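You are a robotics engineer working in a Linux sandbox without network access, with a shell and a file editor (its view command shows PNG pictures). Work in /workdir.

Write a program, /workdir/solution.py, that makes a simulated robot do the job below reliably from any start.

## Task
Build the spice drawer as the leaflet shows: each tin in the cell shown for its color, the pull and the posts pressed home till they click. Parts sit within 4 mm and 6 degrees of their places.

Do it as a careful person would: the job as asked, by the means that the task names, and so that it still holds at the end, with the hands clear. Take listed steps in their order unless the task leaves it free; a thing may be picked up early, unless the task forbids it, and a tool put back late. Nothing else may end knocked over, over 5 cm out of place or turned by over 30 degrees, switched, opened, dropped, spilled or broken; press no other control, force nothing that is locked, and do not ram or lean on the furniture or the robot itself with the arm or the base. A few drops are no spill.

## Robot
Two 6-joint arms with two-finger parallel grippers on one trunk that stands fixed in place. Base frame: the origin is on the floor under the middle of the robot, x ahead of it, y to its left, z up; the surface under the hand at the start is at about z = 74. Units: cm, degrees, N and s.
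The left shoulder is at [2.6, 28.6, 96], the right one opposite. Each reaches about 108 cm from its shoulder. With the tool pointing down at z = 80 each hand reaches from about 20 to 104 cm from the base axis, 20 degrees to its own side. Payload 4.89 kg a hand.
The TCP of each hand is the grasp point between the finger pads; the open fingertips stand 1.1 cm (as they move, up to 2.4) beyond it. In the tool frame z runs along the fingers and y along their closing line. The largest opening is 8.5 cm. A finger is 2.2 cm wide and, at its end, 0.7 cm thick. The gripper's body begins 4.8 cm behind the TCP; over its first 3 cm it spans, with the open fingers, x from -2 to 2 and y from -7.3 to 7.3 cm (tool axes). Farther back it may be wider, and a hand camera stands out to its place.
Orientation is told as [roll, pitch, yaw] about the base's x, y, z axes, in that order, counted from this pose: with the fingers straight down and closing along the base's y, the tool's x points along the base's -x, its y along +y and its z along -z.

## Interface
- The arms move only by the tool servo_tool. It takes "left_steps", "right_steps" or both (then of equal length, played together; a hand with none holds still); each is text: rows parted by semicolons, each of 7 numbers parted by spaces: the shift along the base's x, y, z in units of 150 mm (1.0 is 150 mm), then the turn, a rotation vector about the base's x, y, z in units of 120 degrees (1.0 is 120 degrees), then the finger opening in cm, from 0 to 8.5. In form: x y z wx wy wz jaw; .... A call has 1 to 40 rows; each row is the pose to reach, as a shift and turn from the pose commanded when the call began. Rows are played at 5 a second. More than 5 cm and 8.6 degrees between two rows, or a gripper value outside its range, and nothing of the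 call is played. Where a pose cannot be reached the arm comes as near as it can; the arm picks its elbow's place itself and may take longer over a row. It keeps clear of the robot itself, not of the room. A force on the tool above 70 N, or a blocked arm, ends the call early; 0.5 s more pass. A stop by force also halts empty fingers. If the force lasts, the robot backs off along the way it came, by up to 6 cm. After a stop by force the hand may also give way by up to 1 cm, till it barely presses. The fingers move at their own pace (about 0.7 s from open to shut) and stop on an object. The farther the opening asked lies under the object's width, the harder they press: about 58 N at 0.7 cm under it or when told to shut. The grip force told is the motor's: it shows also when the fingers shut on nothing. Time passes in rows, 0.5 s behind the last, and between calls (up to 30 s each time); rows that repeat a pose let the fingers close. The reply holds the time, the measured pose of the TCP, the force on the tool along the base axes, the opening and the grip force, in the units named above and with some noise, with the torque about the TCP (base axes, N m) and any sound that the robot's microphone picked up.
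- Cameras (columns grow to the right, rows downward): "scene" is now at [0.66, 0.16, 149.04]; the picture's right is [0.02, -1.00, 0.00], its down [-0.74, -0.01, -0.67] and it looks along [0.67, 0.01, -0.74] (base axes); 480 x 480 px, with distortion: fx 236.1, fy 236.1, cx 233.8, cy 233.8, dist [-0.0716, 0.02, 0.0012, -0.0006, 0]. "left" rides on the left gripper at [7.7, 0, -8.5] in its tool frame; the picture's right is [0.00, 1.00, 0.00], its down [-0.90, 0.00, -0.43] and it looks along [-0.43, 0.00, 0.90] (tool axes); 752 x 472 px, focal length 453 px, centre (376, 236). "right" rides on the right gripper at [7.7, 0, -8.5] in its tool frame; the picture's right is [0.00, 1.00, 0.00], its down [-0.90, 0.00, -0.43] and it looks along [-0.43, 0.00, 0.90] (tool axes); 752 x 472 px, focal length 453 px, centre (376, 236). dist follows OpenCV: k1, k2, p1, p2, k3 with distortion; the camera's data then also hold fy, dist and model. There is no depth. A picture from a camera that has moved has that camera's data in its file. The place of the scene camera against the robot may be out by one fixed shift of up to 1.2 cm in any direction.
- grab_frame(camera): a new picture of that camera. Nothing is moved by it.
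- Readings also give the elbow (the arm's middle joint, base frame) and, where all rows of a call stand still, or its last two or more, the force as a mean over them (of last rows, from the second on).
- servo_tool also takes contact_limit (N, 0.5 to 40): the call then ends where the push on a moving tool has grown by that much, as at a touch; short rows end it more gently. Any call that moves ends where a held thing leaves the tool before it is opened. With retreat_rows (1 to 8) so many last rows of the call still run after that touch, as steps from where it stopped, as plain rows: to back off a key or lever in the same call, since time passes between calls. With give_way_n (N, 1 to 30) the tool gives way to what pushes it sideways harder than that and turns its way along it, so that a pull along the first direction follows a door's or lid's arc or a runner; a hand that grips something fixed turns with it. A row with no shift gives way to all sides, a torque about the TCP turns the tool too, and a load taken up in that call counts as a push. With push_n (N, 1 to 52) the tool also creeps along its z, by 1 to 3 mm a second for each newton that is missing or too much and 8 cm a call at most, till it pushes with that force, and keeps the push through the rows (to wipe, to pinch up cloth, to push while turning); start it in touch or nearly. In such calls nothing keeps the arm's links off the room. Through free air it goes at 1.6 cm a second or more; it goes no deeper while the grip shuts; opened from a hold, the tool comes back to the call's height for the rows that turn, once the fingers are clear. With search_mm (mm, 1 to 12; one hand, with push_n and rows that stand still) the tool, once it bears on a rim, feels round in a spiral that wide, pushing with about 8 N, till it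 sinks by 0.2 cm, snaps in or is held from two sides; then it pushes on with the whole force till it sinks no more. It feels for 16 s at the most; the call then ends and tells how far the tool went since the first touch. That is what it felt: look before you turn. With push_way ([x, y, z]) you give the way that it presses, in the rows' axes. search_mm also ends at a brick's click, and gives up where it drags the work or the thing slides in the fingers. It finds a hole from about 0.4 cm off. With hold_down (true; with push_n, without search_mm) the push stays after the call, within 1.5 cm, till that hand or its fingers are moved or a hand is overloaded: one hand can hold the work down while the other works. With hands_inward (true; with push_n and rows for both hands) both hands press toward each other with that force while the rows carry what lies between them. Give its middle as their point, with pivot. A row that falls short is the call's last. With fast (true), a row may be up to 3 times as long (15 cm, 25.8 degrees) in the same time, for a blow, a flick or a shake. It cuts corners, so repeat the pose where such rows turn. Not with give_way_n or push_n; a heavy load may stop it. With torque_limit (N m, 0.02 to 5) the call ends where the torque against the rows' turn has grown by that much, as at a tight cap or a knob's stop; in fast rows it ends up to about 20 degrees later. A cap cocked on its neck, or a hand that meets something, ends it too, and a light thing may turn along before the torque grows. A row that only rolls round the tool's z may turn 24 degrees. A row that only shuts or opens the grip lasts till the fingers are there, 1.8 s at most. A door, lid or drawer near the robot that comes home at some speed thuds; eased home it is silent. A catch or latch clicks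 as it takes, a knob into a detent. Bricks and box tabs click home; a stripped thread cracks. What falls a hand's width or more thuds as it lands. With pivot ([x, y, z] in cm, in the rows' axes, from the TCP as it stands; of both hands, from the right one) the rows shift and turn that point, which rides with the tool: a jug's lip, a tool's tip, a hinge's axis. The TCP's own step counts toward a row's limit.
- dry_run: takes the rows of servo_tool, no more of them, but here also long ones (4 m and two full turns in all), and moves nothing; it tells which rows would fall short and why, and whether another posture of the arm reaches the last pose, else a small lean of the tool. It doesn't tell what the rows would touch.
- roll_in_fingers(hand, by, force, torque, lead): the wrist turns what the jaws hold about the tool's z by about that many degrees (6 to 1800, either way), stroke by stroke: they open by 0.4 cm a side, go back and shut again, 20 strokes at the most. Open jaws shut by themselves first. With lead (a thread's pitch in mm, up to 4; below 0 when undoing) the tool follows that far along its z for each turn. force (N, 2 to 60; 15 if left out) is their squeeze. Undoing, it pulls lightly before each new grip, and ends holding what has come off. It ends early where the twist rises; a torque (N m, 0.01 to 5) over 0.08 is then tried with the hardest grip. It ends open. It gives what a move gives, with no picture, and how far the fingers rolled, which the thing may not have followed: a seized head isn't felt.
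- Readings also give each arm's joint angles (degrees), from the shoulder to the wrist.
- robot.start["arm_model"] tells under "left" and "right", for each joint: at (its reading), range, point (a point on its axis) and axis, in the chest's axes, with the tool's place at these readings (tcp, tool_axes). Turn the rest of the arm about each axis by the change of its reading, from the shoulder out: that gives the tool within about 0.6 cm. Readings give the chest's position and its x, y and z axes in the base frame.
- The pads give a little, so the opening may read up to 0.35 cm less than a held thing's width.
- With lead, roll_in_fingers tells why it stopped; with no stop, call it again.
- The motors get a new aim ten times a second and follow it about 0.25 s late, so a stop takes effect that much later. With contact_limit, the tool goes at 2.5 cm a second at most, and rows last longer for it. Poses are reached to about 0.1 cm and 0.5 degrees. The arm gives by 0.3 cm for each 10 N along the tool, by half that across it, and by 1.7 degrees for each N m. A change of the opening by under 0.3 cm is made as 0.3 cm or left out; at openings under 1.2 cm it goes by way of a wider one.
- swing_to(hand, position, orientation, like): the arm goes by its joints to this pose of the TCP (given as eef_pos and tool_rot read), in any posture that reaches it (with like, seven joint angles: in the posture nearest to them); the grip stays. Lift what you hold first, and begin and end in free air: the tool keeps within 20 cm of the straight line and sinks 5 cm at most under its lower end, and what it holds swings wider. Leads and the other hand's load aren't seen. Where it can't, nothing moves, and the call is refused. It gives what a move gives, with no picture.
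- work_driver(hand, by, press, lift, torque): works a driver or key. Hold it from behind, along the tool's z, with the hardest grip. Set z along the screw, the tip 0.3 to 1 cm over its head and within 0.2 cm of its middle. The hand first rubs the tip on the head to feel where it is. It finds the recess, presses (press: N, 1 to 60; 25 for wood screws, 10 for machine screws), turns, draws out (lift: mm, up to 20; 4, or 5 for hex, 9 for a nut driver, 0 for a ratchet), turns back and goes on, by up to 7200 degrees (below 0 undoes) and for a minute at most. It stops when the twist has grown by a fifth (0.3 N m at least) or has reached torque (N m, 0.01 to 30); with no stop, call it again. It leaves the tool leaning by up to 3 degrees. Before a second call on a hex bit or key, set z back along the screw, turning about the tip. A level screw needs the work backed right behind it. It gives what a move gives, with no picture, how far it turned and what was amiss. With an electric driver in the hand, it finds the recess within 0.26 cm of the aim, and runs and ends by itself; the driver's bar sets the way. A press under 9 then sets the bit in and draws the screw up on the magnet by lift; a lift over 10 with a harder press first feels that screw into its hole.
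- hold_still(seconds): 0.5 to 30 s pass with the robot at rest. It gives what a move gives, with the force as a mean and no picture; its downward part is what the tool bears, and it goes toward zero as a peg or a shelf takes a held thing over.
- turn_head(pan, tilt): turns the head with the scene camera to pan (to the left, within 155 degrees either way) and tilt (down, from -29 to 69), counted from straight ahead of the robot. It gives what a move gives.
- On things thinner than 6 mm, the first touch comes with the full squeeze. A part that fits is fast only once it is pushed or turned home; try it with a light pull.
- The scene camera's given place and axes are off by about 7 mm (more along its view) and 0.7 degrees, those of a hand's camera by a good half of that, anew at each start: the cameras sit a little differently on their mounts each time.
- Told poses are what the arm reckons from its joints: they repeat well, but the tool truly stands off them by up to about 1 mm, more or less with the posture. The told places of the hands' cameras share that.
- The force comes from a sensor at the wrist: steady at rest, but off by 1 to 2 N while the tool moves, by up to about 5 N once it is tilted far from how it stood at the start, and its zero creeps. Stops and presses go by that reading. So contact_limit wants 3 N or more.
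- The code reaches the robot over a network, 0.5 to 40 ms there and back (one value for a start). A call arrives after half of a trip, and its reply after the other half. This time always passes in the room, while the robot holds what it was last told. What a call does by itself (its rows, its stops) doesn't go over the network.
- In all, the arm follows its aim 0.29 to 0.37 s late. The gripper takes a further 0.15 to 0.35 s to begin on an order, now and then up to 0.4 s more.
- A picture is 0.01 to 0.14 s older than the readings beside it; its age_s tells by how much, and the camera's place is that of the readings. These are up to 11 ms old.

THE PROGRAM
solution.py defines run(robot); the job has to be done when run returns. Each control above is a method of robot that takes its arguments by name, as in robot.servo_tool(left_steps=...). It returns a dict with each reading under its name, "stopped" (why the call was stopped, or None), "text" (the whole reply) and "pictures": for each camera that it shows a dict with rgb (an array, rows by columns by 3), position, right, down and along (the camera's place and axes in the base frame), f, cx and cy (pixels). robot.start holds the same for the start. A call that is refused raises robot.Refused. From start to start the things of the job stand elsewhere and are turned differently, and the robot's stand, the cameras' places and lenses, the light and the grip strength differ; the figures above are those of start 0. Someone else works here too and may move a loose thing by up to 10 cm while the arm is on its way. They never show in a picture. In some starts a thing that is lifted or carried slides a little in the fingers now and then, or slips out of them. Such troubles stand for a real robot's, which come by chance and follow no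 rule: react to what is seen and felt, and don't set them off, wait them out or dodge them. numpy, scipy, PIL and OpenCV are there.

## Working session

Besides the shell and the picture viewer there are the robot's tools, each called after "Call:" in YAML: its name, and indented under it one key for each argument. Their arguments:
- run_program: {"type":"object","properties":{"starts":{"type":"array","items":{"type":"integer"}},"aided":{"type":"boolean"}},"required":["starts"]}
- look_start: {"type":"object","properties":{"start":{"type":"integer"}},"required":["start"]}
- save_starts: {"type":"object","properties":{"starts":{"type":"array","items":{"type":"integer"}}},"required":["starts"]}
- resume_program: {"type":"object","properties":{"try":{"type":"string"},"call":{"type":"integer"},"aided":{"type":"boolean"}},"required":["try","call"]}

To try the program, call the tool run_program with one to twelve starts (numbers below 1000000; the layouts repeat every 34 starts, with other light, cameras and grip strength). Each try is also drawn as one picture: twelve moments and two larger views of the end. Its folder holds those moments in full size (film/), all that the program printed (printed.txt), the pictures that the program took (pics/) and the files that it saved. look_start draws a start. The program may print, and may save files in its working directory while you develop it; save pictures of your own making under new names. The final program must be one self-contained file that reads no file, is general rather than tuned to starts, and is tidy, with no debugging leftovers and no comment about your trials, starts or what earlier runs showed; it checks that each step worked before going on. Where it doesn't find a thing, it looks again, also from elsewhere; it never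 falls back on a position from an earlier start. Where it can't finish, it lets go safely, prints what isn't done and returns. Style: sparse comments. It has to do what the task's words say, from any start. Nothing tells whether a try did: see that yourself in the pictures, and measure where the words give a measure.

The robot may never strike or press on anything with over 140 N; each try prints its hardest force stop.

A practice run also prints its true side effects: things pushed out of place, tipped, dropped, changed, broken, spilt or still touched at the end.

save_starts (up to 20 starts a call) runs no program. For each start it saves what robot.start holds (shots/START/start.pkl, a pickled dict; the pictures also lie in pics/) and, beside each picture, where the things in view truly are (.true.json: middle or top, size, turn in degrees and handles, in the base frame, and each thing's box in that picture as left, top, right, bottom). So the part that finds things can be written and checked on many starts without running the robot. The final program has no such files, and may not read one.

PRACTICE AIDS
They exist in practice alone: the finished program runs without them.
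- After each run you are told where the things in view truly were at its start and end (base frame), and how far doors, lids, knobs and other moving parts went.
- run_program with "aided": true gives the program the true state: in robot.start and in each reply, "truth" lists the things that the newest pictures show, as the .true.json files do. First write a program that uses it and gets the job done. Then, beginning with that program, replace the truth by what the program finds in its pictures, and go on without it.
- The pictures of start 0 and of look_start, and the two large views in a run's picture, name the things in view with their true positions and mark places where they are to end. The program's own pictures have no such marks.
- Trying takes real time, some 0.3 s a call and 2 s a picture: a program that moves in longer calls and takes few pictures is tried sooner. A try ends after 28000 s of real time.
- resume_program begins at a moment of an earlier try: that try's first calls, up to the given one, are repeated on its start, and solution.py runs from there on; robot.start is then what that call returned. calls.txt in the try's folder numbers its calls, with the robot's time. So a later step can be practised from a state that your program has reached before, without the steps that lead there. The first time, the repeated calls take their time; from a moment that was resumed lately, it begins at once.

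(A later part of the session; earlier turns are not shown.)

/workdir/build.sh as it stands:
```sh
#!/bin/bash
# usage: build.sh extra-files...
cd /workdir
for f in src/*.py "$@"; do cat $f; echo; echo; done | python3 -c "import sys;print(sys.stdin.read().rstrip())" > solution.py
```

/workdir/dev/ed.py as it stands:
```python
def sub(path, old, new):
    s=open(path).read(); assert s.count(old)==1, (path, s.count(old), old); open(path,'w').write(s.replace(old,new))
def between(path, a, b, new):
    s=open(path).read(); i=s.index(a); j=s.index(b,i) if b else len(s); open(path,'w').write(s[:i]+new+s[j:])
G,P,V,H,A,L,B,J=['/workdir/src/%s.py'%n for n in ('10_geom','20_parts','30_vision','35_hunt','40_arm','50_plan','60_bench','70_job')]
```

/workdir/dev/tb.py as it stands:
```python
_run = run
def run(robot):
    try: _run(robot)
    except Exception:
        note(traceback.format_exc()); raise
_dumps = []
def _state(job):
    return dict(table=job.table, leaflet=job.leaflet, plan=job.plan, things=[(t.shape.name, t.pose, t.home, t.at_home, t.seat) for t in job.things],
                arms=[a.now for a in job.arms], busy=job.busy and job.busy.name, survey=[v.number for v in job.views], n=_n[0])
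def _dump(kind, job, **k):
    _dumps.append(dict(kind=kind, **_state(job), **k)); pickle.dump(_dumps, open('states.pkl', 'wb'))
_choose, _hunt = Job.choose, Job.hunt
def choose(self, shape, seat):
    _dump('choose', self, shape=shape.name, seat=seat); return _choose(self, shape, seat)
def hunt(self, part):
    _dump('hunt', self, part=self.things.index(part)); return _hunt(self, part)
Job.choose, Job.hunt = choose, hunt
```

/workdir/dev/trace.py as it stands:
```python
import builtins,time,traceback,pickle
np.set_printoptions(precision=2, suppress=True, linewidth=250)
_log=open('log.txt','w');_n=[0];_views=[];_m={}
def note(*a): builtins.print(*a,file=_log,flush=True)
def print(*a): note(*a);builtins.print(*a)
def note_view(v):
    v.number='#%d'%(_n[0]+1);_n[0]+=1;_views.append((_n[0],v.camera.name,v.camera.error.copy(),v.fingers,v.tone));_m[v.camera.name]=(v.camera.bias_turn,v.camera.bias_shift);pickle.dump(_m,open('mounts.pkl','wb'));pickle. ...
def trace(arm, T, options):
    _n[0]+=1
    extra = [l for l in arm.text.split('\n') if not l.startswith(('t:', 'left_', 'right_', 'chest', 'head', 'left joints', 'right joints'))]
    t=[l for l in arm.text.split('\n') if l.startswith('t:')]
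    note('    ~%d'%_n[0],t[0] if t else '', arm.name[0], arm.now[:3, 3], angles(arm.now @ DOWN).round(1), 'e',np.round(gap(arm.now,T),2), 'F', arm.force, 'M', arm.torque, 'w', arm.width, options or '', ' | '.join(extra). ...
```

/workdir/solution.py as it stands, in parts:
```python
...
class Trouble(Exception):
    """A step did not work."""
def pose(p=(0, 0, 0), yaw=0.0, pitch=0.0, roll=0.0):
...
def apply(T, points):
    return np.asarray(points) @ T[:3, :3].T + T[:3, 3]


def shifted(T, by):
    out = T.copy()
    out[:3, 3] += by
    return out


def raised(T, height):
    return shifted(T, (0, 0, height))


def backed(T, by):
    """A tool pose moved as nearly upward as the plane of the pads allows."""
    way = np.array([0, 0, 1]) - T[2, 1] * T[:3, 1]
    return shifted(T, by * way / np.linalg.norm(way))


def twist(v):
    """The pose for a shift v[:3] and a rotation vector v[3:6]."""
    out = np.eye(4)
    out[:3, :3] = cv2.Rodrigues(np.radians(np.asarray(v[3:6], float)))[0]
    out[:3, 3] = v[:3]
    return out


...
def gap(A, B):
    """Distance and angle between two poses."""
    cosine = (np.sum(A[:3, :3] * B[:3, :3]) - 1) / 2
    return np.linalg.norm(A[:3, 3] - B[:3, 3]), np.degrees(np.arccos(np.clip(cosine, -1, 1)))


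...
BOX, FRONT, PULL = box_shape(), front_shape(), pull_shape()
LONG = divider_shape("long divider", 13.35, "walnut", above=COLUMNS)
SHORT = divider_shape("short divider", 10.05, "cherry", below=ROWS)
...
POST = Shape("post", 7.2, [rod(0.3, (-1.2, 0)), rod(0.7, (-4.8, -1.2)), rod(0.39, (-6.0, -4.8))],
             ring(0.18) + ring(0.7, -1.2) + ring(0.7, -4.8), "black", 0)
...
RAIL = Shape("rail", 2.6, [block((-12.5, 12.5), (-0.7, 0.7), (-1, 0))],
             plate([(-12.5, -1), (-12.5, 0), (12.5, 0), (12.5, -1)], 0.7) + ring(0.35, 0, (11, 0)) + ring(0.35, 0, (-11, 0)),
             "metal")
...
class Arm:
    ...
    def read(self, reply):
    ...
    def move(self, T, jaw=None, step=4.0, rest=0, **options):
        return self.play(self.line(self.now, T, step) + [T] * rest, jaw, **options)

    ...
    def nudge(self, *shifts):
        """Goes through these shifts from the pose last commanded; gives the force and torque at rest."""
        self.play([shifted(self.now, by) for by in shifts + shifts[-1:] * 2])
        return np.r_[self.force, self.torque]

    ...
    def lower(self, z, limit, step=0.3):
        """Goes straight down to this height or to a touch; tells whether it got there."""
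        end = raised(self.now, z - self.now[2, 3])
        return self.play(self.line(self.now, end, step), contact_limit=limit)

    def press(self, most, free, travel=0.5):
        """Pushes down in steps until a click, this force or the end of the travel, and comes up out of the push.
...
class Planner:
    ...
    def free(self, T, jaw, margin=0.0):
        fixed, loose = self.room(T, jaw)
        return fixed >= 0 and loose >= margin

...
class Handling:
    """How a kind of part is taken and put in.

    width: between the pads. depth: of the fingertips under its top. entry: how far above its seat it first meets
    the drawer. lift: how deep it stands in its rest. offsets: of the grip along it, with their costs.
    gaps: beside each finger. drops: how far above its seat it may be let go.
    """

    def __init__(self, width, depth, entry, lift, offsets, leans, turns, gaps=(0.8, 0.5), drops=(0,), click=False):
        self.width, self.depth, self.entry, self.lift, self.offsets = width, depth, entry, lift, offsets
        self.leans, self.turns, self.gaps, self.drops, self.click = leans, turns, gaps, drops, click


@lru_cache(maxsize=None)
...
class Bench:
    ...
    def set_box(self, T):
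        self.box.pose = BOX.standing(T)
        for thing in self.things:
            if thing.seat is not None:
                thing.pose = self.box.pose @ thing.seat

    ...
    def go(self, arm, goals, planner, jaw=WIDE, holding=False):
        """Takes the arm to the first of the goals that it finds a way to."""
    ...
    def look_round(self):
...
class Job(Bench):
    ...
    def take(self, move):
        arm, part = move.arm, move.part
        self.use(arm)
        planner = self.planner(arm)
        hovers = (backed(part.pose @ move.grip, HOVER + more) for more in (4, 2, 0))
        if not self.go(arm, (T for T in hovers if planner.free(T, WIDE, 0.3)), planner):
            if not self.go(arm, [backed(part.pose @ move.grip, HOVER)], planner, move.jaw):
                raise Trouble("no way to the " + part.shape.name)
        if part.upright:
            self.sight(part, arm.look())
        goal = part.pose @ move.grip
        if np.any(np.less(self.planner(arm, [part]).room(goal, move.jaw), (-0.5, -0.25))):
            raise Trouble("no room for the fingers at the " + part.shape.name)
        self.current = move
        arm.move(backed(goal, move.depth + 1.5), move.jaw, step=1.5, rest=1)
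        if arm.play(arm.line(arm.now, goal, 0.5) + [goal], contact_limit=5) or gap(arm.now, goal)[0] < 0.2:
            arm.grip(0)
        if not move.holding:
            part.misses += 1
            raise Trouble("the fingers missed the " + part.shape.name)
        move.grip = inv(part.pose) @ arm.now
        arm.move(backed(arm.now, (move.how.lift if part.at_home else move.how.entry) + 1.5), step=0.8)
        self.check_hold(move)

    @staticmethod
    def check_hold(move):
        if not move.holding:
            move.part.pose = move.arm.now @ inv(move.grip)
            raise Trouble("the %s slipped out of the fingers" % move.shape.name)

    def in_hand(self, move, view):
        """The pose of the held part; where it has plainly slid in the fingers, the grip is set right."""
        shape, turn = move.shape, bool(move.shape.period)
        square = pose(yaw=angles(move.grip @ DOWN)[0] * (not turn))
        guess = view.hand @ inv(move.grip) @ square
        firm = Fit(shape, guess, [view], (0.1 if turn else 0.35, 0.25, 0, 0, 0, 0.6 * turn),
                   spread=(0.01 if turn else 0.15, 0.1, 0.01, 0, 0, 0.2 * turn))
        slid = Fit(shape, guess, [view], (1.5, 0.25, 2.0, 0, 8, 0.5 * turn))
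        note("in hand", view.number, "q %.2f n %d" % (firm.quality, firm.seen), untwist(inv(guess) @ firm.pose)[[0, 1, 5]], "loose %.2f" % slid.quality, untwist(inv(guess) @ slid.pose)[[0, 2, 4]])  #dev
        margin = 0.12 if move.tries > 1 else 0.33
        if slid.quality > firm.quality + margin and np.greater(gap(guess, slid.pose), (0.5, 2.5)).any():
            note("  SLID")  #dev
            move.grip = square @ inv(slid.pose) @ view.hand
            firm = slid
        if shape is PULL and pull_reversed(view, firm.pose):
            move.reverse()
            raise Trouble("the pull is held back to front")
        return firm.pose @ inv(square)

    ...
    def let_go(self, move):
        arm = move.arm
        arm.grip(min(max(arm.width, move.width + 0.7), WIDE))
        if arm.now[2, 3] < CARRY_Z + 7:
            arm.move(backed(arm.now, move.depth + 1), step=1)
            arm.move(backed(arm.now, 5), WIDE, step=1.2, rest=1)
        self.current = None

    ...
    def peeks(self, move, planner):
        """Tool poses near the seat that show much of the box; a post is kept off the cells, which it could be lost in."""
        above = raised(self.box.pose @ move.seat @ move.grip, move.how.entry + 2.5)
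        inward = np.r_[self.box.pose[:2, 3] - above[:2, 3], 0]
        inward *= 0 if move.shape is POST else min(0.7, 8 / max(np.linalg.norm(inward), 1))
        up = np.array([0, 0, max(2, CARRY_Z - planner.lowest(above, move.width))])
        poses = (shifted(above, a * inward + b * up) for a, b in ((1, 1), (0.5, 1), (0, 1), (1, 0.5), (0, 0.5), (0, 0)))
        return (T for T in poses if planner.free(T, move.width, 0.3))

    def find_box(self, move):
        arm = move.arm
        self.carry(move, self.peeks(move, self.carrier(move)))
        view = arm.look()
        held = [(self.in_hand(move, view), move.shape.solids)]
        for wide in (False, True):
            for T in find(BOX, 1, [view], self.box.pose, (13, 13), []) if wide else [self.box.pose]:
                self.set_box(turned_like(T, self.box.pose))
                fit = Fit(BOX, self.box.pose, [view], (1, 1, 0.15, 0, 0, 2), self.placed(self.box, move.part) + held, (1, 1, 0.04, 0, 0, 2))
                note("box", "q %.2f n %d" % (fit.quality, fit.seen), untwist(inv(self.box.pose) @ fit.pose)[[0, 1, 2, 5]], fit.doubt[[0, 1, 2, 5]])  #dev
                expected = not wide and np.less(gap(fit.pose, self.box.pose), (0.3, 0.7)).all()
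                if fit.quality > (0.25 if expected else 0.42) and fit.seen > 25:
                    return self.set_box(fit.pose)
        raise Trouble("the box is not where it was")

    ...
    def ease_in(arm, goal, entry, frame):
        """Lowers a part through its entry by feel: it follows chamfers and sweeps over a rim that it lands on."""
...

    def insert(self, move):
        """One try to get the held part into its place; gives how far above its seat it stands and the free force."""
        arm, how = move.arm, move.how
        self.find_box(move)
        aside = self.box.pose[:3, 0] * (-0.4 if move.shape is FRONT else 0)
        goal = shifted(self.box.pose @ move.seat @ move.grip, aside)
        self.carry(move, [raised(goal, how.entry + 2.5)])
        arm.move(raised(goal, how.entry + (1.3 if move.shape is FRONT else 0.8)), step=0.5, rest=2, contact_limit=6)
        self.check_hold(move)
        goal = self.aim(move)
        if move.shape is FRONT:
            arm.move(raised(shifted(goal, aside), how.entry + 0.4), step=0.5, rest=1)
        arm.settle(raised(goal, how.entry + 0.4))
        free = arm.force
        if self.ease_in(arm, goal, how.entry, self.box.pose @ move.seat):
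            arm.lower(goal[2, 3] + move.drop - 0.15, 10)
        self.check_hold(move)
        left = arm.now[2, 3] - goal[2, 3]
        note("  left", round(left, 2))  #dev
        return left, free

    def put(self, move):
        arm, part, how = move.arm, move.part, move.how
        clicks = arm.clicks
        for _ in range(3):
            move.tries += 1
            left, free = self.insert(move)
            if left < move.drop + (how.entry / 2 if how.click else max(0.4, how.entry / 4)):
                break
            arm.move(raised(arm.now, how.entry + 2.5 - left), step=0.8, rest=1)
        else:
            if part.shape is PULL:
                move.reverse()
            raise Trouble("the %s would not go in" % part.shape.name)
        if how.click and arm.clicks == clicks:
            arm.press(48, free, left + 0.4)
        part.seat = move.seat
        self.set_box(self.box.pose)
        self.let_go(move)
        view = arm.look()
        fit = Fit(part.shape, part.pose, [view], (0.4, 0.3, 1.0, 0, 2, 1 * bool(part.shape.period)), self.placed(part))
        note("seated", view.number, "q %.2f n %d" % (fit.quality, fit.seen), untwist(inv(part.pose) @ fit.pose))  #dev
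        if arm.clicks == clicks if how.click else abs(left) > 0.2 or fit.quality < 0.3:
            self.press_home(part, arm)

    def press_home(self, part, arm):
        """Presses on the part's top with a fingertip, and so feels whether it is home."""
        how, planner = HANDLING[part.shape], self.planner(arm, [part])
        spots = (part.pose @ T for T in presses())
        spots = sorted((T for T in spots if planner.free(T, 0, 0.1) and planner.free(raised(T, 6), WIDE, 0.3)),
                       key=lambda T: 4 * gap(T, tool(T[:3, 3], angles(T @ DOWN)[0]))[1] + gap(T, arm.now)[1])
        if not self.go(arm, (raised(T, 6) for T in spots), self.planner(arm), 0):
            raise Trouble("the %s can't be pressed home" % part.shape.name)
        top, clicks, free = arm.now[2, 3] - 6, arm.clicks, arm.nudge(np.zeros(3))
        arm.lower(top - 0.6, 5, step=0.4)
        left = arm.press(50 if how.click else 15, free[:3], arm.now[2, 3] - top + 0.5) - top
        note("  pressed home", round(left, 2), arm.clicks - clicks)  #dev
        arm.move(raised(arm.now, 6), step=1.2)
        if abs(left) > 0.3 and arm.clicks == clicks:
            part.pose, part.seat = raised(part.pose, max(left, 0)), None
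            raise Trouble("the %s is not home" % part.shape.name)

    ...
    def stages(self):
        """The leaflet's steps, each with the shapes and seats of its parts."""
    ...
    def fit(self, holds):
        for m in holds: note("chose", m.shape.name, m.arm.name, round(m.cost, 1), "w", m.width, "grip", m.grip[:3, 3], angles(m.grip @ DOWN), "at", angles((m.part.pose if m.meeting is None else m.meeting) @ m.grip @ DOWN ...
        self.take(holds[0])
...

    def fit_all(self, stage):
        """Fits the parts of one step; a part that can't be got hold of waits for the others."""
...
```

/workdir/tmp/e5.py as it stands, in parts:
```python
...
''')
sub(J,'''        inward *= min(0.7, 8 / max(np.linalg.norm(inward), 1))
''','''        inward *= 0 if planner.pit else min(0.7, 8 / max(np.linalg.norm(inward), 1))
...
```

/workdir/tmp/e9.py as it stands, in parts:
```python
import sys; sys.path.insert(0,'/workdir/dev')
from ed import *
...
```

```bash
cd /workdir; cat > /tmp/e.py <<'E'
import sys;sys.path.insert(0,'/workdir/dev')
from ed import *
sub(J,'''"""Tool poses near the seat that show much of the box; a post is kept off the cells, which it could be lost in."""''','''"""Tool poses near the seat that show much of the box."""''')
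sub(J,"inward *= 0 if move.shape is POST else min(","inward *= min(")
sub(J,"""                expected = not wide and np.less(gap(fit.pose, self.box.pose), (0.3, 0.7)).all()
                if fit.quality > (0.25 if expected else 0.42) and fit.seen > 25:
                    return self.set_box(fit.pose)
""","""                if fit.seen <= 25 and not wide:
                    return
                expected = not wide and np.less(gap(fit.pose, self.box.pose), (0.3, 0.7)).all()
                if fit.quality > (0.25 if expected else 0.42) and fit.seen > 25:
                    return self.set_box(fit.pose)
""")
sub(J,"""    def insert(self, move):
""",'''    def sink(self, move, goal, free):
        """Lowers a part to its seat. A long one that binds on the way is turned as the torque on it asks."""
        arm, how = move.arm, move.how
        for _ in range(8):
            arm.lower(goal[2, 3] + move.drop - 0.15, 10)
            left = arm.now[2, 3] - goal[2, 3]
            if left < move.drop + how.slack or not move.shape.period or not move.holding:
                return
            pivot = apply(self.box.pose @ move.seat, (0, 0, move.shape.low[2] + (how.entry + left) / 2))
            load, axis = arm.nudge(np.array([0, 0, -0.2])) - free, arm.now[:3, 1]
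            torque = (load[3:] + np.cross(arm.now[:3, 3] - pivot, load[:3]) / 100) @ axis
            note("  binds", round(left, 2), load, round(torque, 2))  #dev
            turn = pose(pivot) @ twist(np.r_[0, 0, 0.3, 1.5 * np.sign(torque) * axis]) @ pose(-pivot)
            arm.move(turn @ arm.now, rest=1)

    def insert(self, move):
''')
sub(J,"""        free = arm.force
        if self.ease_in(arm, goal, how.entry, self.box.pose @ move.seat):
            arm.lower(goal[2, 3] + move.drop - 0.15, 10)
""","""        free = np.r_[arm.force, arm.torque]
        if self.ease_in(arm, goal, how.entry, self.box.pose @ move.seat):
            self.sink(move, goal, free)
""")
sub(J,"how far above its seat it stands and the free force","how far above its seat it stands and the free load")
sub(J,"""            if left < move.drop + (how.entry / 2 if how.click else max(0.4, how.entry / 4)):
                break
            arm.move(raised(arm.now, how.entry + 2.5 - left), step=0.8, rest=1)
""","""            if left < move.drop + how.slack or self.stuck(move, raised(arm.now, how.entry + 2.5 - left)):
                break
""")
sub(J,"""        arm.move(backed(arm.now, (move.how.lift if part.at_home else move.how.entry) + 1.5), step=0.8)
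        self.check_hold(move)
""",'''        if part.at_home:
            arm.move(backed(arm.now, move.how.lift + 1.5), step=0.8)
        elif self.stuck(move, backed(arm.now, move.how.entry + 1.5)):
            self.let_go(move)
            raise Trouble("the %s is stuck" % part.shape.name)
        self.check_hold(move)

    @staticmethod
    def stuck(move, goal):
        """Lifts the held part to the goal; where something heavy comes along, it goes back down and tells so."""
        arm, start = move.arm, move.arm.now
        if arm.move(goal, step=0.5, rest=1, contact_limit=7) or not arm.stopped or not move.holding:
            return False
        note("  STUCK", arm.force)  #dev
        arm.lower(start[2, 3], 10)
        return True
''')
sub(J,"        if abs(left) > 0.3 and arm.clicks == clicks:\n","        if arm.clicks == clicks if how.click else abs(left) > 0.3:\n")
sub(J,"left = arm.press(50 if how.click else 15, free[:3],","left = arm.press(50 if how.click else 15, free,")
sub(L,"""        self.leans, self.turns, self.gaps, self.drops, self.click = leans, turns, gaps, drops, click
""","""        self.leans, self.turns, self.gaps, self.drops, self.click = leans, turns, gaps, drops, click
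        self.slack = entry / 2 if click else max(0.4, entry / 4)
""")
sub(L,"""    gaps: beside each finger. drops: how far above its seat it may be let go.
""","""    gaps: beside each finger. drops: how far above its seat it may be let go. slack: how far above that it may
    stop and yet count as in.
""")
sub(J,"        margin = 0.12 if move.tries > 1 else 0.33\n","        margin = 0.12 if move.tries > 1 else 0.33\n        margin += getattr(move, 'blind', 0)  #dev\n")
E
python3 /tmp/e.py; cat > dev/tilt.py <<'E'
_take = Job.take
def take(self, move):
    _take(self, move)
    key = id(move.part)
    if key not in self.seen:
        self.seen.add(key)
        if move.shape in (LONG, SHORT, RAIL, FRONT):
            a = self.rng.choice([-1, 1]) * self.rng.uniform(2.5, 5) * (0.5 if move.shape is FRONT else 1)
            note("TILT", move.shape.name, round(a, 1))
            move.grip = move.grip @ twist([0, 0, 0, 0, a, 0]); move.blind = 1
        if move.shape is PULL:
            note("TILT pull shift")
            move.grip = shifted(move.grip, (0.25 * self.rng.choice([-1, 1]), 0, 0)); move.blind = 1
Job.take = take
def build(self):
    self.seen = set()
    self.look_round()
    self.rng = np.random.default_rng(int(abs(self.box.pose[0, 3]) * 1000))
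    for stage in self.stages():
        self.fit_all(stage)
Job.build = build
E
./build.sh dev/trace.py dev/tb.py dev/tilt.py; python3 -c "import ast;ast.parse(open('solution.py').read())"
```

```text
(no output)
```

Call:
run_program:
  starts: [125,128,131,107]

```text
start 125: the program crashed; ended at 302 s after 179 calls; force stops 0; side effects: sp long0 is still touched; picture: runs/024_start125/film.png
truly, at the start (base frame, cm): spice drawer box middle [76.1, 5.5, 77.1], turned -92.0 degrees; long divider middle [94.1, 4.8, 77.3], turned -96.0 degrees; long divider middle [97.7, 4.4, 77.3], turned -96.0 degrees; short divider middle [74.7, 45.0, 77.3], turned -14.0 degrees; short divider middle [73.8, 41.3, 77.3], turned -14.0 degrees; short divider middle [72.9, 37.6, 77.3], turned -14.0 degrees; slotted drawer front middle [77.4, 26.2, 80.6], turned -85.0 degrees; paprika tin middle [73.2, -31.7, 77.9], turned -62.0 degrees; basil tin middle [80.4, -22.2, 77.9], turned -96.0 degrees; curry tin middle [70.0, -22.5, 77.9], turned 15.0 degrees; salt tin middle [101.1, -24.1, 77.9], turned 96.0 degrees; gallery rail middle [87.3, -39.1, 76.1], turned 3.0 degrees; gallery rail middle [87.5, -43.3, 76.1], turned 3.0 degrees; edge pull middle [106.1, 39.1, 74.9], turned 121.0 degrees; rail post middle [90.7, -18.4, 78.1], turned -96.0 degrees; rail post middle [90.3, -22.6, 78.1], turned -96.0 degrees
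truly, at the end (base frame, cm): spice drawer box middle [76.1, 5.1, 77.1], turned -92.0 degrees; long divider middle [72.8, 4.9, 80.2], turned -92.0 degrees; long divider middle [94.4, 4.0, 77.3], turned -101.0 degrees; short divider middle [74.7, 45.0, 77.3], turned -14.0 degrees; short divider middle [73.8, 41.3, 77.3], turned -14.0 degrees; short divider middle [72.9, 37.6, 77.3], turned -14.0 degrees; slotted drawer front middle [77.4, 26.2, 80.6], turned -85.0 degrees; basil tin middle [80.4, -22.2, 77.9], turned -96.0 degrees; salt tin middle [101.1, -24.1, 77.9], turned 96.0 degrees; edge pull middle [106.1, 39.1, 74.9], turned 121.0 degrees; rail post middle [90.7, -18.4, 78.1], turned -96.0 degrees; rail post middle [90.3, -22.6, 78.1], turned -96.0 degrees; slotted rest middle [92.8, 4.2, 75.2], turned -101.0 degrees; slotted rest middle [77.4, 26.2, 75.2], turned 5.0 degrees; drilled block middle [90.1, -24.7, 75.2], turned -96.0 degrees; slotted rest middle [73.8, 41.3, 75.2], turned -14.0 degrees
Traceback (most recent call last):
  File "solution.py", line 2061, in run
    try: _run(robot)
         ~~~~^^^^^^^
  File "solution.py", line 2035, in run
    job.build()
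    ~~~~~~~~~^^
  File "solution.py", line 2097, in build
    self.fit_all(stage)
    ~~~~~~~~~~~~^^^^^^^
  File "solution.py", line 2015, in fit_all
    self.fit(holds)
    ~~~~~~~~^^^^^^^
  File "solution.py", line 2005, in fit
    self.put(holds[-1])
    ~~~~~~~~^^^^^^^^^^^
  File "solution.py", line 1956, in put
    self.press_home(part, arm)
    ~~~~~~~~~~~~~~~^^^^^^^^^^^
  File "solution.py", line 1968, in press_home
    left = arm.press(50 if how.click else 15, free, arm.now[2, 3] - top + 0.5) - top
           ~~~~~~~~~^^^^^^^^^^^^^^^^^^^^^^^^^^^^^^^^^^^^^^^^^^^^^^^^^^^^^^^^^^
  File "solution.py", line 1001, in press
    note("  press", round(self.now[2, 3] - floor - travel, 2), self.force - free, self.clicks - clicks)  #dev
                                                               ~~~~~~~~~~~^~~~~~
ValueError: operands could not be broadcast together with shapes (3,) (6,)

start 128: the program crashed; ended at 927 s after 567 calls; force stops 0; side effects: sp pull is still touched; picture: runs/024_start128/film.png
truly, at the start (base frame, cm): spice drawer box middle [76.4, 3.6, 77.1], turned -92.0 degrees; long divider middle [93.9, 0.2, 77.3], turned -88.0 degrees; long divider middle [97.5, 0.4, 77.3], turned -88.0 degrees; short divider middle [71.1, 45.5, 77.3], turned 33.0 degrees; short divider middle [73.2, 42.3, 77.3], turned 33.0 degrees; short divider middle [75.3, 39.2, 77.3], turned 33.0 degrees; slotted drawer front middle [74.2, 23.3, 80.6], turned -90.0 degrees; paprika tin middle [63.8, -32.5, 77.9], turned -20.0 degrees; basil tin middle [75.3, -19.0, 77.9], turned -114.0 degrees; curry tin middle [66.5, -18.4, 77.9], turned -15.0 degrees; salt tin middle [81.2, -27.8, 77.9], turned -84.0 degrees; gallery rail middle [82.9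, -38.3, 76.1], turned -13.0 degrees; gallery rail middle [81.9, -42.4, 76.1], turned -13.0 degrees; edge pull middle [89.8, 39.6, 74.9], turned -39.0 degrees; slotted rest middle [74.2, 23.3, 75.2], turned 0.0 degrees; slotted rest middle [73.2, 42.3, 75.2], turned 33.0 degrees
truly, at the end (base frame, cm): spice drawer box middle [76.1, 4.3, 77.1], turned -92.0 degrees; long divider middle [72.8, 3.9, 77.5], turned -92.0 degrees; long divider middle [79.3, 3.7, 77.5], turned -92.0 degrees; short divider middle [76.0, 3.8, 77.5], turned -2.0 degrees; short divider middle [76.3, 10.4, 77.5], turned -2.0 degrees; short divider middle [75.9, -2.8, 77.5], turned -2.0 degrees; slotted drawer front middle [76.5, 19.3, 80.2], turned -92.0 degrees; paprika tin middle [63.8, -32.5, 77.9], turned -20.0 degrees; basil tin middle [75.3, -19.0, 77.9], turned -114.0 degrees; curry tin middle [66.5, -18.4, 77.9], turned -15.0 degrees; salt tin middle [81.2, -27.8, 77.9], turned -84.0 degrees; gallery rail middle [82.9, -38.3, 76.1], turned -13.0 degrees; gallery rail middle [81.9, -42.4, 76.1], turned -13.0 degrees; edge pull middle [76.1, 20.0, 85.4], turned -92.0 degrees; slotted rest middle [74.2, 23.3, 75.2], turned 0.0 degrees; slotted rest middle [73.2, 42.3, 75.2], turned 33.0 degrees
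Traceback (most recent call last):
  File "solution.py", line 2061, in run
    try: _run(robot)
         ~~~~^^^^^^^
  File "solution.py", line 2035, in run
    job.build()
    ~~~~~~~~~^^
  File "solution.py", line 2097, in build
    self.fit_all(stage)
    ~~~~~~~~~~~~^^^^^^^
  File "solution.py", line 2015, in fit_all
    self.fit(holds)
    ~~~~~~~~^^^^^^^
  File "solution.py", line 2005, in fit
    self.put(holds[-1])
    ~~~~~~~~^^^^^^^^^^^
  File "solution.py", line 1948, in put
    arm.press(48, free, left + 0.4)
    ~~~~~~~~~^^^^^^^^^^^^^^^^^^^^^^
  File "solution.py", line 1001, in press
    note("  press", round(self.now[2, 3] - floor - travel, 2), self.force - free, self.clicks - clicks)  #dev
                                                               ~~~~~~~~~~~^~~~~~
ValueError: operands could not be broadcast together with shapes (3,) (6,)

start 131: the program crashed; ended at 1040 s after 698 calls; force stops 0; side effects: sp pull is still touched; picture: runs/024_start131/film.png
truly, at the start (base frame, cm): spice drawer box middle [72.4, -1.5, 77.1], turned -94.0 degrees; long divider middle [89.8, -3.3, 77.3], turned -96.0 degrees; long divider middle [93.3, -3.6, 77.3], turned -96.0 degrees; short divider middle [73.5, 37.7, 77.3], turned 7.0 degrees; short divider middle [74.0, 33.9, 77.3], turned 7.0 degrees; short divider middle [74.4, 30.1, 77.3], turned 7.0 degrees; slotted drawer front middle [82.3, 20.6, 80.6], turned -99.0 degrees; paprika tin middle [63.2, -23.9, 77.9], turned -3.0 degrees; basil tin middle [80.5, -26.3, 77.9], turned -32.0 degrees; curry tin middle [98.2, -44.8, 77.9], turned -116.0 degrees; salt tin middle [68.3, -33.3, 77.9], turned -137.0 degrees; gallery rail middle [75.5, -42.4, 76.1], turned 2.0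 degrees; gallery rail middle [75.6, -46.6, 76.1], turned 2.0 degrees; edge pull middle [98.1, 29.6, 74.9], turned 178.0 degrees; rail post middle [90.8, -22.5, 78.1], turned -99.0 degrees; rail post middle [90.1, -26.7, 78.1], turned -99.0 degrees
truly, at the end (base frame, cm): spice drawer box middle [72.1, -1.4, 77.1], turned -95.0 degrees; long divider middle [68.8, -1.7, 77.5], turned -95.0 degrees; long divider middle [75.3, -2.2, 77.5], turned -95.0 degrees; short divider middle [72.0, -1.9, 77.5], turned -5.0 degrees; short divider middle [72.6, 4.7, 77.5], turned -5.0 degrees; short divider middle [71.5, -8.5, 77.5], turned -5.0 degrees; slotted drawer front middle [73.3, 13.5, 80.2], turned -95.0 degrees; paprika tin middle [63.2, -23.9, 77.9], turned -3.0 degrees; basil tin middle [80.5, -26.3, 77.9], turned -32.0 degrees; curry tin middle [98.2, -44.8, 77.9], turned -116.0 degrees; salt tin middle [68.3, -33.3, 77.9], turned -137.0 degrees; gallery rail middle [75.5, -42.4, 76.1], turned 2.0 degrees; gallery rail middle [75.6, -46.6, 76.1], turned 2.0 degrees; edge pull middle [73.7, 14.1, 85.4], turned -95.0 degrees; rail post middle [90.8, -22.5, 78.1], turned -99.0 degrees; rail post middle [90.1, -26.7, 78.1], turned -99.0 degrees
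Traceback (most recent call last):
  File "solution.py", line 2061, in run
    try: _run(robot)
         ~~~~^^^^^^^
  File "solution.py", line 2035, in run
    job.build()
    ~~~~~~~~~^^
  File "solution.py", line 2097, in build
    self.fit_all(stage)
    ~~~~~~~~~~~~^^^^^^^
  File "solution.py", line 2015, in fit_all
    self.fit(holds)
    ~~~~~~~~^^^^^^^
  File "solution.py", line 2005, in fit
    self.put(holds[-1])
    ~~~~~~~~^^^^^^^^^^^
  File "solution.py", line 1948, in put
    arm.press(48, free, left + 0.4)
    ~~~~~~~~~^^^^^^^^^^^^^^^^^^^^^^
  File "solution.py", line 1001, in press
    note("  press", round(self.now[2, 3] - floor - travel, 2), self.force - free, self.clicks - clicks)  #dev
                                                               ~~~~~~~~~~~^~~~~~
ValueError: operands could not be broadcast together with shapes (3,) (6,)

start 107: the program crashed; ended at 610 s after 400 calls; force stops 0; side effects: sp long1 is still touched; picture: runs/024_start107/film.png
truly, at the start (base frame, cm): spice drawer box middle [69.0, 4.2, 77.1], turned -93.0 degrees; long divider middle [89.3, 2.7, 77.3], turned -94.0 degrees; long divider middle [92.8, 2.4, 77.3], turned -94.0 degrees; short divider middle [72.5, 43.1, 77.3], turned 5.0 degrees; short divider middle [72.8, 39.3, 77.3], turned 5.0 degrees; short divider middle [73.2, 35.5, 77.3], turned 5.0 degrees; slotted drawer front middle [70.6, 25.4, 80.6], turned -88.0 degrees; paprika tin middle [66.7, -20.9, 77.9], turned 85.0 degrees; basil tin middle [67.7, -29.6, 77.9], turned -87.0 degrees; curry tin middle [84.1, -18.0, 77.9], turned 3.0 degrees; salt tin middle [70.7, -49.1, 77.9], turned 150.0 degrees; gallery rail middle [74.4, -37.5, 76.1], turned 2.0 degrees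; gallery rail middle [74.5, -41.7, 76.1], turned 2.0 degrees; edge pull middle [91.1, 23.8, 74.9], turned 148.0 degrees; rail post middle [76.2, -19.8, 78.1], turned -90.0 degrees; rail post middle [76.3, -24.0, 78.1], turned -90.0 degrees
truly, at the end (base frame, cm): spice drawer box middle [69.0, 3.9, 77.1], turned -93.0 degrees; long divider middle [65.7, 3.6, 77.5], turned -93.0 degrees; long divider middle [72.3, 3.3, 77.5], turned -93.0 degrees; short divider middle [72.5, 43.1, 77.3], turned 5.0 degrees; short divider middle [72.8, 39.3, 77.3], turned 5.0 degrees; short divider middle [73.2, 35.5, 77.3], turned 5.0 degrees; slotted drawer front middle [70.6, 25.4, 80.6], turned -88.0 degrees; paprika tin middle [66.7, -20.9, 77.9], turned 85.0 degrees; curry tin middle [84.1, -18.0, 77.9], turned 3.0 degrees; edge pull middle [91.1, 23.8, 74.9], turned 148.0 degrees; slotted rest middle [91.2, 2.4, 75.2], turned -94.0 degrees; slotted rest middle [70.6, 25.4, 75.2], turned 2.0 degrees; drilled block middle [76.3, -26.1, 75.2], turned -90.0 degrees; slotted rest middle [72.8, 39.3, 75.2], turned 5.0 degrees; drawer leaflet middle [110.3, -7.4, 87.3], turned -92.0 degrees
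Traceback (most recent call last):
  File "solution.py", line 2061, in run
    try: _run(robot)
         ~~~~^^^^^^^
  File "solution.py", line 2035, in run
    job.build()
    ~~~~~~~~~^^
  File "solution.py", line 2097, in build
    self.fit_all(stage)
    ~~~~~~~~~~~~^^^^^^^
  File "solution.py", line 2015, in fit_all
    self.fit(holds)
    ~~~~~~~~^^^^^^^
  File "solution.py", line 2005, in fit
    self.put(holds[-1])
    ~~~~~~~~^^^^^^^^^^^
  File "solution.py", line 1956, in put
    self.press_home(part, arm)
    ~~~~~~~~~~~~~~~^^^^^^^^^^^
  File "solution.py", line 1968, in press_home
    left = arm.press(50 if how.click else 15, free, arm.now[2, 3] - top + 0.5) - top
           ~~~~~~~~~^^^^^^^^^^^^^^^^^^^^^^^^^^^^^^^^^^^^^^^^^^^^^^^^^^^^^^^^^^
  File "solution.py", line 1001, in press
    note("  press", round(self.now[2, 3] - floor - travel, 2), self.force - free, self.clicks - clicks)  #dev
                                                               ~~~~~~~~~~~^~~~~~
ValueError: operands could not be broadcast together with shapes (3,) (6,)
```

```bash
cd /workdir && cat build.sh && wc -l src/*.py && cat src/40_arm.py
```

```text
#!/bin/bash
# usage: build.sh extra-files...
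cd /workdir
for f in src/*.py "$@"; do cat $f; echo; echo; done | python3 -c "import sys;print(sys.stdin.read().rstrip())" > solution.py
   140 src/10_geom.py
   149 src/20_parts.py
   394 src/30_vision.py
   126 src/35_hunt.py
   190 src/40_arm.py
   158 src/50_plan.py
   304 src/60_bench.py
   567 src/70_job.py
  2028 total
# ---------------------------------------------------------------- arms

UPPER_ARM, FOREARM, SHOULDER_OUT, WRIST_OUT, WRIST_LINK, HAND_LENGTH = 42.5, 39.2, 13.8, 13.4, 10.0, 24.2
WIDE = 8.5


def fingertip(jaw):
    """How far the fingertips stand beyond the TCP at this opening."""
    return 2.4 - 5.7 * (1 - np.sqrt(1 - ((jaw / 2 - 0.6) / 5.7) ** 2))


@lru_cache(maxsize=None)
def hand_spheres(jaw):
    """Spheres (x, y, z, radius) that fill the gripper, in the tool frame."""
    tip, half = fingertip(jaw), jaw / 2
    out = []
    for s in (1, -1):
        out += [(x, s * (half + 0.35), tip - z, 0.35) for x in (-0.75, -0.25, 0.25, 0.75)
                for z in (0.35, 0.9, 1.5, 2.2, 3.0)]
        out += [(0, s * (half + 0.8), tip - z, 0.7) for z in (1.3, 2.0, 2.7)]
        out += [(x, s * (half + y), tip - z, 0.8) for x in (-0.6, 0.6)
                for y, z in ((1.0, 4.0), (2.1, 4.2), (3.1, 4.7))]
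        knuckle, root = np.array([half + 3.0, tip - 4.8]), np.array([5.4, -7.5])
        for k in (0.25, 0.5, 0.75, 1.0):
            y, z = knuckle + k * (root - knuckle)
            out += [(0, s * y, z, 1.4), (0, s * (y - 2.4), z, 2.0)]
    out += [(0, 0, -z, 4.2) for z in (9.5, 12, 15, 18, 21, 24, 27)]
    out += [(8.2, 0, -9.3, 2.2), (5.5, 0, -10.5, 1.4), (-4.4, 0, -8.0, 1.8), (-4.4, 0, -10.0, 1.8)]
    return np.array(out)


def hand_at(T, jaw):
    hand = hand_spheres(jaw)
    return np.c_[apply(T, hand[:, :3]), hand[:, 3]]


def apart(a, b):
    """The room between two sets of spheres."""
    return (cdist(a[:, :3], b[:, :3]) - a[:, 3:] - b[:, 3]).min(initial=np.inf)


class Arm:
    def __init__(self, robot, name):
        self.robot, self.name = robot, name
        self.side = 1 if name == "left" else -1
        self.base = np.add(robot.start["chest position"], robot.start["arm_model"][name]["point"][0])
        self.ranges = np.array(robot.start["arm_model"][name]["range"])[[0, 1, 3, 4, 5, 6]]
        self.camera = Camera(robot.start, name)
        self.jaw, self.clicks = WIDE, 0
        self.read(robot.start)

    def read(self, reply):
        roll, pitch, yaw = reply[self.name + "_tool_rot"]
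        self.now = tool(reply[self.name + "_eef_pos"], yaw, pitch, roll)
        self.force = np.array(reply[self.name + "_contact_force"])
        self.torque = np.array(reply[self.name + "_wrist_torque"])
        self.width = reply[self.name + "_gripper_width"]
        self.stopped, self.text = reply["stopped"], reply["text"]
        self.clicks += any(line.startswith("heard") and ("snap" in line or "click" in line) for line in self.text.splitlines())

    def posture(self, T):
        """The arm at a tool pose: cm of stretch to spare, the tool's unwrapped yaw and the links as spheres."""
        along = T[:3, 2]
        wrist = T[:3, 3] - HAND_LENGTH * along - self.base
        radius = np.hypot(wrist[0], wrist[1])
        if radius < WRIST_OUT + 6:
            return None
        heading = np.arctan2(wrist[1], wrist[0]) + self.side * np.arcsin(WRIST_OUT / radius)
        ahead = np.array([np.cos(heading), np.sin(heading), 0])
        left = np.array([-ahead[1], ahead[0], 0])
        link = np.array([-along[2] * left[1], along[2] * left[0], along[0] * left[1] - along[1] * left[0]])
        if np.linalg.norm(link) < 0.3:
            return None
        link /= np.linalg.norm(link)
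        end = wrist - WRIST_LINK * link
        stretch = np.hypot(end @ ahead, end[2])
        spare = UPPER_ARM + FOREARM - stretch
        if spare < 0.2 or stretch < 14:
            return None
        elbow = np.arccos((stretch ** 2 - UPPER_ARM ** 2 - FOREARM ** 2) / (2 * UPPER_ARM * FOREARM))
        lift = np.arctan2(end @ ahead, end[2]) - np.arctan2(FOREARM * np.sin(elbow), UPPER_ARM + FOREARM * np.cos(elbow))
        spin = np.arctan2(-T[:3, 1] @ link, -T[:3, 0] @ link)
        joints = np.degrees([-self.side * heading, lift, elbow, lift + elbow + np.arctan2(link[2], link @ ahead),
                             np.arccos(self.side * along @ left), spin])
        if np.any(joints < self.ranges[:, 0] + 1) or np.any(joints > self.ranges[:, 1] - 3):
            return None
        yaw = angles(T @ DOWN)[0]
        yaw += 360 * round((np.degrees(heading + spin) - yaw) / 360)
        out = self.side * left
        bend = UPPER_ARM * (np.sin(lift) * ahead + np.array([0, 0, np.cos(lift)]))
        fore = end + (WRIST_OUT - 0.7) * out
        links = [(wrist, end - 2 * link, 4.3, 3), (end, fore + 1.7 * out, 4.3, 4), (fore, bend - 0.7 * out, 4.5, 8),
                 (bend + out, bend - (SHOULDER_OUT + 1) * out, 6, 3), (bend - SHOULDER_OUT * out, -SHOULDER_OUT * out, 6, 6)]
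        spheres = [(*(self.base + a + (b - a) * k / n), r) for a, b, r, n in links for k in range(n + 1)]
        return spare, yaw, np.array(spheres)

    def spheres(self, T, jaw):
        posture = self.posture(T)
        return np.r_[hand_at(T, jaw), posture[2]] if posture else hand_at(T, jaw)

    def line(self, A, B, step=4.0, turn=7.0):
        """Poses from A to B that turn the way the wrist can."""
        ends = []
        for T in (A, B):
            euler, posture = angles(T @ DOWN), self.posture(T)
            euler[0] = posture[1] if posture else np.nan
            ends.append(np.r_[T[:3, 3], euler])
        a, b = ends
        if np.isnan(a[3] + b[3]):
            a[3] = angles(A @ DOWN)[0]
            b[3] = a[3] + wrap(angles(B @ DOWN)[0] - a[3])
        d = b - a
        n = max(1, int(np.ceil(max(np.linalg.norm(d[:3]) / step, np.linalg.norm(d[3:]) / turn) - 1e-6)))
        return [tool((a + d * k / n)[:3], *(a + d * k / n)[3:]) for k in range(1, n + 1)]

    def row(self, T):
        turn = Rotation.from_matrix(T[:3, :3] @ self.now[:3, :3].T).as_rotvec(degrees=True)
        return np.r_[T[:3, 3] - self.now[:3, 3], turn]

    def play(self, poses, jaw=None, **options):
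        """Plays the poses as rows, in as few calls as may be; tells whether the last one was reached without a stop."""
        self.jaw = self.jaw if jaw is None else jaw
        while poses:
            rows = np.array([self.row(T) for T in poses[:40]])
            steps = np.linalg.norm(np.diff(rows, axis=0, prepend=0).reshape(-1, 2, 3), axis=2)
            n = np.argmax(np.r_[np.any(steps > (4.9, 8.5), axis=1), True])
            if not n:
                poses = [blend(self.now, poses[0], 0.5)] + poses
                continue
            text = "; ".join(" ".join("%.6f" % v for v in (*row[:3] / 15, *row[3:] / 120, self.jaw)) for row in rows[:n])
            try:
                self.read(self.robot.servo_tool(**{self.name + "_steps": text}, **options))
            except self.robot.Refused as refusal:
                raise Trouble("the %s arm refused a move (%s)" % (self.name, refusal))
            trace(self, poses[n - 1], options)  #dev
            distance, angle = gap(self.now, poses[n - 1])
            if self.stopped or distance > 0.6 or angle > 2.5:
                return False
            poses = poses[n:]
        return True

    def move(self, T, jaw=None, step=4.0, rest=0, **options):
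        return self.play(self.line(self.now, T, step) + [T] * rest, jaw, **options)

    def grip(self, jaw):
        self.play([self.now] * 4, jaw)

    def look(self):
        view = View(self.robot.grab_frame(camera=self.name)["pictures"][self.name], self.camera, max(0.0, self.width))
        note_view(view)  #dev
        return view

    def nudge(self, *shifts):
        """Goes through these shifts from the pose last commanded; gives the force and torque at rest."""
        self.play([shifted(self.now, by) for by in shifts + shifts[-1:] * 2])
        return np.r_[self.force, self.torque]

    def settle(self, goal):
        """Moves to the goal as nearly as the arm's steps of 0.1 cm and 0.5 degrees allow."""
        unit = np.repeat([0.1, 0.5], 3)
        for _ in range(3):
            wanted = np.r_[goal[:3, 3] - self.now[:3, 3], untwist(goal @ inv(self.now))[3:]]
            if np.all(np.abs(wanted) < 0.62 * unit):
                return
            turned = twist(np.rint(wanted / unit) * unit) @ shifted(self.now, -self.now[:3, 3])
            self.move(shifted(turned, self.now[:3, 3]), step=1, rest=1)

    def lower(self, z, limit, step=0.3):
        """Goes straight down to this height or to a touch; tells whether it got there."""
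        end = raised(self.now, z - self.now[2, 3])
        return self.play(self.line(self.now, end, step), contact_limit=limit)

    def press(self, most, free, travel=0.5):
        """Pushes down in steps until a click, this force or the end of the travel, and comes up out of the push.

        Gives the height at which the tool then stands.
        """
        clicks, floor = self.clicks, self.now[2, 3] - travel
        for _ in range(9):
            push = self.force[2] - free[2]
            if self.clicks > clicks or push > most - 2 or self.now[2, 3] < floor:
                break
            self.nudge(np.array([0, 0, -np.clip((most - push) / 25, 0.1, 0.45)]))
            note("  press", round(self.now[2, 3] - floor - travel, 2), self.force - free, self.clicks - clicks)  #dev
        for _ in range(6):
            push = self.force[2] - free[2]
            if push < 4:
                break
            self.nudge(np.array([0, 0, max(0.1, push / 30)]))
        return self.now[2, 3]
```

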